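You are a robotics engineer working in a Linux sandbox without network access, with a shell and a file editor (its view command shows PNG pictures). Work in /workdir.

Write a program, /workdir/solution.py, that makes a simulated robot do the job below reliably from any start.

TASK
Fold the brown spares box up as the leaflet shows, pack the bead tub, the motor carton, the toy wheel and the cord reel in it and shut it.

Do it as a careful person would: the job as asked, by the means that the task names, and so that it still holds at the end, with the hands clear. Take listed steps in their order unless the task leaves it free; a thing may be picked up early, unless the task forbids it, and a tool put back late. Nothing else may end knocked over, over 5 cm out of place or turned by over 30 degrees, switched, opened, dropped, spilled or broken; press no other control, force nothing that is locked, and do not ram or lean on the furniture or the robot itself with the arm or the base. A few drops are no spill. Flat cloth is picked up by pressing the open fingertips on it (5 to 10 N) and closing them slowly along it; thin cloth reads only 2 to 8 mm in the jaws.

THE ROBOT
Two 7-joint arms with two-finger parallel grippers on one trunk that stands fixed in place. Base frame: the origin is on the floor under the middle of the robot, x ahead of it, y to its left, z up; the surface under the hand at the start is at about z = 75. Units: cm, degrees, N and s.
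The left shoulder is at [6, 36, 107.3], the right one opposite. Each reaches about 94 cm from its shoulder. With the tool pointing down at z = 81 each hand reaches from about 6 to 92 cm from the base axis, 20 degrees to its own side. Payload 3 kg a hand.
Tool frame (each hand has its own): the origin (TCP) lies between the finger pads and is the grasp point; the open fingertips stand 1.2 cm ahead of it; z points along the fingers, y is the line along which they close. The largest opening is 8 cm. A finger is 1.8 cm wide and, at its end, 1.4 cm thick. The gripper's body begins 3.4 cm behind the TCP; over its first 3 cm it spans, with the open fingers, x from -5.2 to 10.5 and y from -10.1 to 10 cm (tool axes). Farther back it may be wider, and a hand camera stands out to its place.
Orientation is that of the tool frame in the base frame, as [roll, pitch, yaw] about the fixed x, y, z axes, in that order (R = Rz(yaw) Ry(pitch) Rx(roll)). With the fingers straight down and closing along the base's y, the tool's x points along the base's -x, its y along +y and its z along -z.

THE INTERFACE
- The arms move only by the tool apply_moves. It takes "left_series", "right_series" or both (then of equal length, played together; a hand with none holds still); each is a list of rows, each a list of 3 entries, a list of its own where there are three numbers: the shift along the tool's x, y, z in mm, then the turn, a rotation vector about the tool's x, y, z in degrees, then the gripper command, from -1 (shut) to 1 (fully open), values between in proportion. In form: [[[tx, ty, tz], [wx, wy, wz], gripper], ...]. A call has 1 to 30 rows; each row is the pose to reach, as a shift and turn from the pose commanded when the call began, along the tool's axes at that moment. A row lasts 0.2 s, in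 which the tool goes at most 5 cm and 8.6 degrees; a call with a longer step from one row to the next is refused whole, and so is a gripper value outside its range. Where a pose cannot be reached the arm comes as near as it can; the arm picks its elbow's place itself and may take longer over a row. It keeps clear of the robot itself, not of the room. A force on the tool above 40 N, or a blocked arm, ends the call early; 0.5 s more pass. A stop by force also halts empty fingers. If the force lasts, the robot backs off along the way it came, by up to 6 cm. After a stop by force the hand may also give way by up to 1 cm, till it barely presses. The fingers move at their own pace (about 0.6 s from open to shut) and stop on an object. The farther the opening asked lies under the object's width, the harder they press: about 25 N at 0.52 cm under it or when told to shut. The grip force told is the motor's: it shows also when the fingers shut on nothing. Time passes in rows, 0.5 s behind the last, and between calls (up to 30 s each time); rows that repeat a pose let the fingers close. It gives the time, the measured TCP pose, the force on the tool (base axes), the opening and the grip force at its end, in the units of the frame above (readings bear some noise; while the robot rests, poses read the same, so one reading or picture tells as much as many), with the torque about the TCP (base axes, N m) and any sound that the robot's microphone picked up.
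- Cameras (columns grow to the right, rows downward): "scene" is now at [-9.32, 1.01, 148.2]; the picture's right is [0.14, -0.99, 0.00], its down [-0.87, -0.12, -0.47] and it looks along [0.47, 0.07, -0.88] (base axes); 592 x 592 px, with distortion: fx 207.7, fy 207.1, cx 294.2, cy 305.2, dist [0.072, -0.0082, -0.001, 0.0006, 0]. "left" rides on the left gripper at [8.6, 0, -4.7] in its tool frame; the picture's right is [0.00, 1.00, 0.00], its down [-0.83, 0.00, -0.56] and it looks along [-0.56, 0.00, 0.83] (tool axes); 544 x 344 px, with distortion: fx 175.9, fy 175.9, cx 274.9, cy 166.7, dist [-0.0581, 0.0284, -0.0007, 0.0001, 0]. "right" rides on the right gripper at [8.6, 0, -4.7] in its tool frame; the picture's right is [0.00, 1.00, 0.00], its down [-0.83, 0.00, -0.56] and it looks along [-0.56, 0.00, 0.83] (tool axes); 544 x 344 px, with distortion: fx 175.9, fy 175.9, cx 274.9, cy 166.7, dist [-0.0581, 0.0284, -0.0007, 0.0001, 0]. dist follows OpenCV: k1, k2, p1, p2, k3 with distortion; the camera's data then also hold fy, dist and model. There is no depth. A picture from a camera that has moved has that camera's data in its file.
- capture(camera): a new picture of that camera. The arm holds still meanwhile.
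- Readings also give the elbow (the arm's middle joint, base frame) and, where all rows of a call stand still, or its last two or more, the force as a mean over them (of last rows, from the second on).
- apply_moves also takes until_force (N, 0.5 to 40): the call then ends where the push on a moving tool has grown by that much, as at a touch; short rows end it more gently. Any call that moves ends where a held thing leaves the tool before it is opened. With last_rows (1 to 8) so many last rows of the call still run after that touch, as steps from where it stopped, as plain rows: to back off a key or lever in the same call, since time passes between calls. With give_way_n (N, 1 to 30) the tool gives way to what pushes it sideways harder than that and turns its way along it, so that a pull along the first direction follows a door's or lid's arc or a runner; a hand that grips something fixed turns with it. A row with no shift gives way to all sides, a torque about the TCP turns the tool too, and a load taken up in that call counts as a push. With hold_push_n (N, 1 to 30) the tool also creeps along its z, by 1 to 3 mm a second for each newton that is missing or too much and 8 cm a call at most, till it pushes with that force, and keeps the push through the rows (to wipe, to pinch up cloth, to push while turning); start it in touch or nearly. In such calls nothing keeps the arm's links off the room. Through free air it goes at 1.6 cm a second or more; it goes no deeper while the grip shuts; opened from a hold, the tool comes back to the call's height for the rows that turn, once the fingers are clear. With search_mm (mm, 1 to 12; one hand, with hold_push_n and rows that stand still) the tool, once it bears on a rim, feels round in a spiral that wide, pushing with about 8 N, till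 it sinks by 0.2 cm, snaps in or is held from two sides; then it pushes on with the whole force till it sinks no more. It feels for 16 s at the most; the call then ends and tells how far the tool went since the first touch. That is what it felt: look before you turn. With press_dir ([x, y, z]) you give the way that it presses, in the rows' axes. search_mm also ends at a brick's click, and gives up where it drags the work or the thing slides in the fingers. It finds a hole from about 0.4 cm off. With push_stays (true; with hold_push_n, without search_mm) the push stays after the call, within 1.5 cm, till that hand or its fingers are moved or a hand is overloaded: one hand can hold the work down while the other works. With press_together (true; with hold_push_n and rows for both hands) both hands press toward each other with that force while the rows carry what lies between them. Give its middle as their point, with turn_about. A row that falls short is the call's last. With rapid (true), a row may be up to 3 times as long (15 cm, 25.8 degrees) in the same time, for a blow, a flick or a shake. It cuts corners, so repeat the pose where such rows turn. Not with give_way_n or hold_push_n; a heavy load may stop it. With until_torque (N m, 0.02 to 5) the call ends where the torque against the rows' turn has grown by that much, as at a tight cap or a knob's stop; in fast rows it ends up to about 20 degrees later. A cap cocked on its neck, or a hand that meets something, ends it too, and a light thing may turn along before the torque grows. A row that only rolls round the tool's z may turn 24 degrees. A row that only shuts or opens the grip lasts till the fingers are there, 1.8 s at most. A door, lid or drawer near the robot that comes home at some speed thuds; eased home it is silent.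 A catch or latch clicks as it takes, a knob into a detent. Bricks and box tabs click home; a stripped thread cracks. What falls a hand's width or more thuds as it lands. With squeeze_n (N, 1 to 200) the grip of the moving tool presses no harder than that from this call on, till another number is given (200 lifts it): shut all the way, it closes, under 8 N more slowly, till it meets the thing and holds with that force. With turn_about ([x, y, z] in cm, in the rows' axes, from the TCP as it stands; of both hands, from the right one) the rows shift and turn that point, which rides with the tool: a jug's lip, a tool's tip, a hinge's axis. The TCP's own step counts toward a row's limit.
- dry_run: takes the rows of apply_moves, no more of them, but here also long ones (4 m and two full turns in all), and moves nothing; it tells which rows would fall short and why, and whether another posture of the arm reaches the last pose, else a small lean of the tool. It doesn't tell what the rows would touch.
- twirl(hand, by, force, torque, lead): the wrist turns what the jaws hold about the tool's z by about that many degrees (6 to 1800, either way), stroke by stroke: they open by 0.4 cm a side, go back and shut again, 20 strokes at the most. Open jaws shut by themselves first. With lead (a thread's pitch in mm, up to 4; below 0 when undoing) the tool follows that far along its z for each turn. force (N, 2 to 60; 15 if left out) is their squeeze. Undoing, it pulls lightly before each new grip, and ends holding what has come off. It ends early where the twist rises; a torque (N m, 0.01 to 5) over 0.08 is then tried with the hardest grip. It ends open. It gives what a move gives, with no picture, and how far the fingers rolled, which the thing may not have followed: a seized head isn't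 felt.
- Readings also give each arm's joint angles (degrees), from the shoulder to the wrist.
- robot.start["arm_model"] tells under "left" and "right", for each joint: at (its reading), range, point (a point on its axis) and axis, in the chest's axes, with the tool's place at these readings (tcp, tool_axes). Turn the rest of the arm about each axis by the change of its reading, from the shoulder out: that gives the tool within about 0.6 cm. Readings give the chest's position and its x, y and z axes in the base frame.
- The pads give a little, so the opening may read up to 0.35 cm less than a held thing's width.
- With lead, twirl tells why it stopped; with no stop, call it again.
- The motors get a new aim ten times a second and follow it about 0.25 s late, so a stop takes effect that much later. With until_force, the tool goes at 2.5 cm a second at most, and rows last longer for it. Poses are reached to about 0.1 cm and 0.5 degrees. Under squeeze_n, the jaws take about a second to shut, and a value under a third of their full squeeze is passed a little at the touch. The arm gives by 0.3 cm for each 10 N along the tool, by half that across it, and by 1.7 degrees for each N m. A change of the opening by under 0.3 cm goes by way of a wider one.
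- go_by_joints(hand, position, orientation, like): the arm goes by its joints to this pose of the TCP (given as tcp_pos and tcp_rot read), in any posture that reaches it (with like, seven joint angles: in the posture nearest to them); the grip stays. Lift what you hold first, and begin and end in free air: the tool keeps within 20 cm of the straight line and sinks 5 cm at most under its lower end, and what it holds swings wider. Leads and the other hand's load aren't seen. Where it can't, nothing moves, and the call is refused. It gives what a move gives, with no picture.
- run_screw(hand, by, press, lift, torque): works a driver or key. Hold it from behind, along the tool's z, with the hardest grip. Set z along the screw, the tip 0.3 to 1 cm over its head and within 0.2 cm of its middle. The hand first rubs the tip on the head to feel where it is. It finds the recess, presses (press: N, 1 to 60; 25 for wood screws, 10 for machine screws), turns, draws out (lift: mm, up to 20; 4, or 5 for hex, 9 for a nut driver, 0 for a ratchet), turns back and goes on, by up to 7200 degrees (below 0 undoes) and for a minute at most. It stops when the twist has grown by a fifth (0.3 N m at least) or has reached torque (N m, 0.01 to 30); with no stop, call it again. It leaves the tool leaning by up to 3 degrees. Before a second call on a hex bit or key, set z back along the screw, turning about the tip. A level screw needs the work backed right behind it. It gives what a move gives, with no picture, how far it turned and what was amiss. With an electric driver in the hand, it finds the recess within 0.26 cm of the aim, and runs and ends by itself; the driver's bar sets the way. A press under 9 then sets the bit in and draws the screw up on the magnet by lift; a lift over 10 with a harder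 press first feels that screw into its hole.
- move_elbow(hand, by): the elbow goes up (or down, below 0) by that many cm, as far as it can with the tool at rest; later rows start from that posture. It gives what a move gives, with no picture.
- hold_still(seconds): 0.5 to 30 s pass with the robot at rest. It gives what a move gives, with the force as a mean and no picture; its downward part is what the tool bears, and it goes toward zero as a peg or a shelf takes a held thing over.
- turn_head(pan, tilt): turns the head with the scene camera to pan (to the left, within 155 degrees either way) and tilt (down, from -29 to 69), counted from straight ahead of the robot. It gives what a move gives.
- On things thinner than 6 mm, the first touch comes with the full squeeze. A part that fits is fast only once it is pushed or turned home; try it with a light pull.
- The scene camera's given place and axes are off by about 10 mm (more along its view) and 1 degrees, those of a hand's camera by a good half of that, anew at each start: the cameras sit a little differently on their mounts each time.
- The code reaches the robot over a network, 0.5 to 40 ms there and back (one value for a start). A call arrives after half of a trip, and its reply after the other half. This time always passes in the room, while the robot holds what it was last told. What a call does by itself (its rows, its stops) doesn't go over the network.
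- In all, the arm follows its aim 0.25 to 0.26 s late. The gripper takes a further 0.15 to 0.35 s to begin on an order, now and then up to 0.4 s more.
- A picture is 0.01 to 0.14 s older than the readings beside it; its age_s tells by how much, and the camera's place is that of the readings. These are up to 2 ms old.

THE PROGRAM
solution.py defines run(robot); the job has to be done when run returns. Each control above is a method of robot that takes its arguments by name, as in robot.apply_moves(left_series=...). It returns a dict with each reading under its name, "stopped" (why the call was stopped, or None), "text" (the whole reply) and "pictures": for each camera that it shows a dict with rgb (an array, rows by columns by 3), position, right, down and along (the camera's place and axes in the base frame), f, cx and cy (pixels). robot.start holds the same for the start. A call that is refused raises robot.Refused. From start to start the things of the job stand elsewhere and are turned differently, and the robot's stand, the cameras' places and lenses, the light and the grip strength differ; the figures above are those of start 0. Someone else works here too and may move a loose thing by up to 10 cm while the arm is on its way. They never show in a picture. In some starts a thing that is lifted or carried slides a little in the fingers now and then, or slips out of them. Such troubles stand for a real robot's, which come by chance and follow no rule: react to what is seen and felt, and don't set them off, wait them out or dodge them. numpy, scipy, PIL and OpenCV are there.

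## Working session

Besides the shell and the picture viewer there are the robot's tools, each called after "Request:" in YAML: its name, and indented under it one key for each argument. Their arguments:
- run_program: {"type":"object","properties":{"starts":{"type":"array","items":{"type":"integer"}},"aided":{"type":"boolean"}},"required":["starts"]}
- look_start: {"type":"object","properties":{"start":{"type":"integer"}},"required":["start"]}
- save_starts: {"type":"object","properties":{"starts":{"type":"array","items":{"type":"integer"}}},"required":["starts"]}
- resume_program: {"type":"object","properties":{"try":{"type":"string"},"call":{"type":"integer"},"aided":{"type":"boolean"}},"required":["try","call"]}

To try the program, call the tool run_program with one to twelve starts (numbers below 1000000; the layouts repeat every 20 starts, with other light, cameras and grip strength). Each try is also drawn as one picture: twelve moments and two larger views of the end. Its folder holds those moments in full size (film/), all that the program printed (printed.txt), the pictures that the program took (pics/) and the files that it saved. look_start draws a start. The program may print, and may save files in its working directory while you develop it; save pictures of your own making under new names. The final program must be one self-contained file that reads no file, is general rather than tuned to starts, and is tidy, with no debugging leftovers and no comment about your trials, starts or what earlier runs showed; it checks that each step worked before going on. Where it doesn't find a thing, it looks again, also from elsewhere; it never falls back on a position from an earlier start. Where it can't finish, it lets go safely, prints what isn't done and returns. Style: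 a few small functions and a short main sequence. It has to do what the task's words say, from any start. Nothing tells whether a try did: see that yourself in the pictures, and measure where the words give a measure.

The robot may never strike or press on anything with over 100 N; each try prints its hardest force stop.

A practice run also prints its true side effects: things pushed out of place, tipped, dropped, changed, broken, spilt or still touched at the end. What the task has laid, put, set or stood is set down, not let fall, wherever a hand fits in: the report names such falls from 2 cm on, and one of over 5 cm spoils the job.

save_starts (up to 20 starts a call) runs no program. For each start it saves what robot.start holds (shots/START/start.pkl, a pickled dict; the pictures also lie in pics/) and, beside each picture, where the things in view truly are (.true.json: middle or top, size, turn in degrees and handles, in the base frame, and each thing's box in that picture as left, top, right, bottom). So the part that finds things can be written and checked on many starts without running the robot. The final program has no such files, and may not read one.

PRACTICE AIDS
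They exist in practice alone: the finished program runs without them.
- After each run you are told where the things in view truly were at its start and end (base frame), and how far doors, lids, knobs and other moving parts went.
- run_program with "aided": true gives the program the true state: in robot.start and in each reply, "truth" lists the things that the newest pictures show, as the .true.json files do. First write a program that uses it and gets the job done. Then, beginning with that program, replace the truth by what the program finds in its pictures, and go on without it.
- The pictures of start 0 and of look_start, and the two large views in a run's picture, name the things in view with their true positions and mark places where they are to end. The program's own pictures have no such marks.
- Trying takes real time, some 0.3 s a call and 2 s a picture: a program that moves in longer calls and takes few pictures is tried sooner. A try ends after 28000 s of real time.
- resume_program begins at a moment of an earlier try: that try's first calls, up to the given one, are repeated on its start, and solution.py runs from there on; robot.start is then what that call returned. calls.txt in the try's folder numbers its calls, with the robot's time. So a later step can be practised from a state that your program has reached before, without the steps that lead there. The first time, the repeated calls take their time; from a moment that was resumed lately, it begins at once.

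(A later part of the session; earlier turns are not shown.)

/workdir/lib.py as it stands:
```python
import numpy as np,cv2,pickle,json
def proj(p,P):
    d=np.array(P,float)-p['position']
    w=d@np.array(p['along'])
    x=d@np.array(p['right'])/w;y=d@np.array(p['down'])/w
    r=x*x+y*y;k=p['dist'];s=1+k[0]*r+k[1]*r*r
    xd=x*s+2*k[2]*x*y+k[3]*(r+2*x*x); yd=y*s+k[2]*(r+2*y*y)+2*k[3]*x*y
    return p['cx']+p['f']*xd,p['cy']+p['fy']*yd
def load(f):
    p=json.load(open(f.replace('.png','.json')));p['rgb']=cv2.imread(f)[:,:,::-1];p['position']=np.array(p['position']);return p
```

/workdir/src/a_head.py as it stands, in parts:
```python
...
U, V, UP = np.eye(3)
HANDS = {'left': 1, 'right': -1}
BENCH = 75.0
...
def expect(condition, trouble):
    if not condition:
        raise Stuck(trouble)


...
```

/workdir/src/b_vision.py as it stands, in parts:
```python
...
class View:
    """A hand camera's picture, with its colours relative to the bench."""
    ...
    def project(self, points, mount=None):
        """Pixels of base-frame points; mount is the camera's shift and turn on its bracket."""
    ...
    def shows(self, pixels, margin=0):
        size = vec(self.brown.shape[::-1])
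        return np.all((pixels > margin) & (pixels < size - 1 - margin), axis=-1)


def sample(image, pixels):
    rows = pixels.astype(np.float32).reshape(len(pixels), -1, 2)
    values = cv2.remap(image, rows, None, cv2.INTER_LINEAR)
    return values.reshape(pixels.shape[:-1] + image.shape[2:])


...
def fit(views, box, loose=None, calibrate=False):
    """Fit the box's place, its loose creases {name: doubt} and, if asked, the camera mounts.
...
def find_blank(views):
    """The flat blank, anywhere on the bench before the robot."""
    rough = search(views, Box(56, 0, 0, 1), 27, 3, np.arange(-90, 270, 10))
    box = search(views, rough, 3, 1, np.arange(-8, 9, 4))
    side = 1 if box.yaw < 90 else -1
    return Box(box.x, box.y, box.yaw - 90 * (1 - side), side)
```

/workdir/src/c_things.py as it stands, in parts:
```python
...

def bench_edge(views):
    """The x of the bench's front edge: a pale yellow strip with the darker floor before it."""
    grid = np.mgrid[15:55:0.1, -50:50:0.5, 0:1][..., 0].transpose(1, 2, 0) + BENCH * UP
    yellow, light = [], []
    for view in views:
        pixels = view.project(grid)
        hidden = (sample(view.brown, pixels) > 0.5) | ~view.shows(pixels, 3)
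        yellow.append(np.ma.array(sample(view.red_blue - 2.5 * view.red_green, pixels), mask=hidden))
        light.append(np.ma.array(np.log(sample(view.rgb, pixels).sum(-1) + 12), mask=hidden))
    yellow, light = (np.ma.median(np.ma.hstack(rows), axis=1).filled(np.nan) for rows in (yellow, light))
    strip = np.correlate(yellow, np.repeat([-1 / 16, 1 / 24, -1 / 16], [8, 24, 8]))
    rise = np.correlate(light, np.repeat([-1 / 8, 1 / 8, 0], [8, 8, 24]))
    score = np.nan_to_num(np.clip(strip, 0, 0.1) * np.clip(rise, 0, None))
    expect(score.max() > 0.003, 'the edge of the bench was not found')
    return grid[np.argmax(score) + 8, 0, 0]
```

```bash
cd /workdir; cat > t6.py <<'E'
exec(open('src/a_head.py').read()+open('src/b_vision.py').read()+open('src/c_things.py').read())
import glob,time,json,sys,pickle
from lib import load
np.set_printoptions(precision=2,suppress=True,linewidth=250)
E0=json.load(open('edges.json'))
for r,s in enumerate((29,38,31)):
    fs=sorted(glob.glob(f'runs/058_start{s}/pics/*.png'))[3:]; tint={}; views=[]
    for f in fs:
        h='left' if 'left' in f.split('/')[-1] else 'right'; v=View(load(f),h,tint.get(h)); tint[h]=v.bench_tint; views.append(v)
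    b2,sh=fit(views,find_blank(views[:2]),calibrate=True)
    e=round(E0[str(s%20)][1])
    grid = np.mgrid[e-4:e+6:0.5, -50:50:0.5, 0:1][..., 0].transpose(1, 2, 0) + BENCH * UP
    print(s,grid[:,0,0])
    for v in (views[4],views[5]):
        px=v.project(grid); ok=v.shows(px,3)&((grid[...,1]-v.picture['position'][1])*HANDS[v.hand]>0)
        for c,im in enumerate((v.red_blue,v.red_green,np.log(v.rgb.sum(-1)+10),v.brown)):
            print('  ',np.ma.median(np.ma.array(sample(im,px),mask=~ok),axis=1).filled(9), ok.sum(1)[8] if c==0 else '')
E
python3 t6.py
```

```text
29 [37.  37.5 38.  38.5 39.  39.5 40.  40.5 41.  41.5 42.  42.5 43.  43.5 44.  44.5 45.  45.5 46.  46.5]
   [-0.07 -0.07 -0.08 -0.08 -0.08 -0.1  -0.1   0.06  0.07  0.07  0.07  0.06  0.04  0.04  0.05  0.04  0.05  0.06  0.05  0.04] 6
   [-0.02 -0.02 -0.03 -0.03 -0.03 -0.04 -0.04 -0.   -0.   -0.01 -0.    0.    0.02  0.02  0.02  0.02  0.02  0.02  0.02  0.02] 
   [6.16 6.18 6.21 6.23 6.24 6.27 6.32 6.09 6.12 6.15 6.16 6.15 6.14 6.12 6.1  6.11 6.07 6.05 6.06 6.07] 
   [0. 0. 0. 0. 0. 0. 0. 0. 0. 0. 0. 0. 0. 0. 0. 0. 0. 0. 0. 0.] 
   [ 0.01  0.    0.   -0.   -0.02 -0.02  0.01  0.09  0.07  0.07  0.09  0.05  0.01  0.01  0.02  0.03  0.03  0.03  0.03  0.02] 5
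   [ 0.02  0.01  0.02  0.01  0.01  0.01  0.01  0.   -0.01 -0.01  0.    0.01  0.01  0.01  0.01  0.01  0.02  0.02  0.01  0.01] 
   [5.73 5.73 5.71 5.72 5.72 5.71 5.71 5.92 5.95 5.98 5.85 5.91 5.97 5.96 5.95 5.92 5.91 5.89 5.91 5.93] 
   [0. 0. 0. 0. 0. 0. 0. 0. 0. 0. 0. 0. 0. 0. 0. 0. 0. 0. 0. 0.] 
38 [40.  40.5 41.  41.5 42.  42.5 43.  43.5 44.  44.5 45.  45.5 46.  46.5 47.  47.5 48.  48.5 49.  49.5]
   [-0.06 -0.06 -0.07 -0.06 -0.06 -0.05 -0.04 -0.04 -0.03 -0.03 -0.03  0.07  0.1   0.1   0.08  0.09  0.01  0.01  0.01  0.  ] 7
   [-0.03 -0.03 -0.03 -0.02 -0.03 -0.02 -0.02 -0.02 -0.02 -0.01 -0.01 -0.   -0.   -0.    0.   -0.   -0.    0.    0.   -0.  ] 
   [5.86 5.88 5.93 5.86 5.85 5.77 5.69 5.74 5.71 5.69 5.68 5.91 5.89 5.89 5.9  5.9  5.98 5.97 5.97 5.98] 
   [0. 0. 0. 0. 0. 0. 0. 0. 0. 0. 0. 0. 0. 0. 0. 0. 0. 0. 0. 0.] 
   [-0.07 -0.07 -0.07 -0.04  0.01  0.02  0.01  0.01  0.01  0.01  0.02  0.08  0.08  0.08  0.07  0.12  0.01  0.01  0.01  0.02] 6
   [-0.02 -0.03 -0.01 -0.    0.01  0.03  0.01  0.02  0.02  0.02  0.01 -0.   -0.   -0.01 -0.01  0.01  0.01  0.01  0.01  0.01] 
   [5.14 5.09 4.96 4.84 5.   5.15 5.26 5.28 5.25 5.24 5.23 5.84 5.85 5.86 5.86 5.66 5.84 5.84 5.85 5.84] 
   [0. 0. 0. 0. 0. 0. 0. 0. 0. 0. 0. 0. 0. 0. 0. 0. 0. 0. 0. 0.] 
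31 [33.  33.5 34.  34.5 35.  35.5 36.  36.5 37.  37.5 38.  38.5 39.  39.5 40.  40.5 41.  41.5 42.  42.5]
   [-0.02 -0.02 -0.02 -0.03 -0.03  0.11  0.11  0.11  0.09  0.09  0.02  0.02  0.01  0.01  0.   -0.   -0.01 -0.01 -0.02 -0.06] 6
   [-0.01 -0.01 -0.01 -0.02 -0.02  0.   -0.   -0.   -0.01 -0.    0.    0.   -0.   -0.   -0.   -0.01 -0.01 -0.01 -0.01 -0.02] 
   [6.01 6.   6.02 6.04 6.03 5.78 5.85 5.85 5.9  5.85 5.97 5.98 6.   6.   6.03 6.06 6.08 6.08 6.07 6.03] 
   [0. 0. 0. 0. 0. 0. 0. 0. 0. 0. 0. 0. 0. 0. 0. 0. 0. 0. 0. 0.] 
   [0.05 0.03 0.03 0.02 0.03 0.07 0.08 0.08 0.08 0.07 0.03 0.03 0.03 0.04 0.04 0.02 0.02 0.02 0.02 0.02] 4
   [ 0.03  0.02  0.03  0.02  0.02 -0.    0.01  0.01  0.01  0.01  0.02  0.02  0.01  0.02  0.02  0.01  0.01  0.02  0.01  0.  ] 
   [5.92 5.93 5.92 5.91 5.91 6.1  6.07 6.07 6.06 5.98 6.03 6.03 6.02 6.01 6.02 6.04 6.07 6.05 6.06 6.06] 
   [0. 0. 0. 0. 0. 0. 0. 0. 0. 0. 0. 0. 0. 0. 0. 0. 0. 0. 0. 0.] 
```

```bash
cd /workdir; python3 - <<'E'
s=open('src/c_things.py').read()
i=s.index('def bench_edge')
s=s[:i]+'''def bench_edge(views):
    """The x of the bench's front edge, along which runs a pale yellow strip."""
    grid = np.mgrid[15:55:0.1, -50:50:0.5, 0:1][..., 0].transpose(1, 2, 0) + BENCH * UP
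    yellow = []
    for view in views:
        pixels = view.project(grid)
        hidden = (sample(view.brown, pixels) > 0.3) | ~view.shows(pixels, 3)
        yellow.append(np.ma.array(sample(view.red_blue - 2.5 * view.red_green, pixels), mask=hidden))
    profile = np.ma.median(np.ma.hstack(yellow), axis=1).filled(0)
    strip = np.minimum(*[np.correlate(profile, np.repeat(weights, [8, 24, 8]))
                         for weights in ([-1 / 8, 1 / 24, 0], [0, 1 / 24, -1 / 8])])
    expect(strip.max() > 0.03, 'the edge of the bench was not found')
    return grid[np.argmax(strip) + 8, 0, 0]
'''
open('src/c_things.py','w').write(s)
E
sed "s/^exec(\(.*\))$/exec((\1).replace('    expect(strip','    print(round(strip.max(),3),round(np.sort(strip[abs(np.arange(len(strip))-strip.argmax())>15])[-1],3),end=\" | \");#'))/" t4.py > t5.py; python3 t5.py
```

```text
0.048 0.002 | 0.077 0.001 | 0.07 0.024 | 0.061 0.01 | 0.064 0.008 | 29 edge 41.3 [39.6 40.3 40.4 40.2 40.2] 0.05
   bead tub [-0.8 -0.3 49. ] [-0.65 -0.3  49.  ]
   motor carton [-0.93 -0.6  -2.27] [-0.51 -0.63 -1.19]
   toy wheel [ -0.61   1.14 -43.  ] [ -0.31   0.69 -43.  ]
   cord reel [ -0.21   0.39 -13.  ] [ -0.21   0.39 -13.  ]
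1.0926868915557861
0.126 0.001 | 0.078 0.001 | 0.056 0.006 | 0.061 0.005 | 0.056 0.006 | 38 edge 44.1 [44.  45.4 45.2 45.3 45.2] 0.12
   bead tub [-0.28 -0.51 53.13] [ 0.07 -0.33 53.13]
   motor carton [-0.57 -0.85  3.  ] [-0.02 -0.71 -0.58]
   toy wheel [-0.4  -0.02 37.  ] [-0.17  0.43 37.  ]
   cord reel [ -0.12   0.28 -70.  ] [  0.03   0.2  -70.  ]
1.148550271987915
0.06 0.001 | 0.078 0.002 | 0.052 0.016 | 0.066 0.007 | 0.059 0.008 | 37 edge 32.8 [30.3 30.4 30.3 30.3 30.3] 0.05
   bead tub [ 0.1  -0.17 55.  ] [ 0.1  -0.17 55.  ]
   motor carton [-0.49 -0.71 -0.44] [-0.49 -0.71 -0.44]
   toy wheel [ -0.06   0.41 -10.43] [-0.05  0.9   8.  ]
   cord reel [-0.04  0.31 12.57] [-0.04  0.31 12.57]
1.086794137954712
0.057 0.003 | 0.002 0.002 | 0.05 0.005 | 0.05 0.008 | 0.05 0.003 | 31 edge 36.6 [35.  39.4 35.1 35.1 35.1] 0.05
   bead tub [-0.55 -0.42 33.57] [ -0.17  -0.8  -83.  ]
   motor carton [-0.29 -0.19  1.04] [ 0.07 -0.38  0.56]
   toy wheel [ -0.25   0.3  -86.  ] [ -0.1    0.45 -86.  ]
   cord reel [-0.02  0.1  33.  ] [-0.02  0.1  33.  ]
1.0804882049560547
0.099 0.026 | 0.077 0.001 | 0.077 0.006 | 0.058 0.008 | 0.063 0.007 | 24 edge 40.4 [39.7 40.3 40.4 40.3 40.3] 0.05
   bead tub [-0.41 -0.27 47.43] [-0.41 -0.27 47.43]
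   motor carton [-0.69 -0.11 -0.31] [-0.48 -0.67 -0.31]
   toy wheel [-0.27  0.35 57.  ] [-0.2   0.28 12.  ]
   cord reel [ -0.17   0.   -20.  ] [-0.25  0.   70.  ]
1.025869607925415
0.158 0.002 | 0.0 0.0 | 0.046 0.01 | 0.06 0.008 | 0.057 0.007 | 33 edge 43.6 [44.  48.1 45.4 45.3 45.2] 0.05
   bead tub [ -0.71  -0.69 -70.  ] [ -0.71  -0.69 -70.  ]
   motor carton [-1.17 -0.61 -1.19] [-0.52 -0.85 -0.09]
   toy wheel [-0.52  0.18 81.  ] [-0.24  0.45 54.43]
   cord reel [ -0.12   0.18 -18.44] [  0.18   0.1  -45.  ]
0.9627549648284912
```

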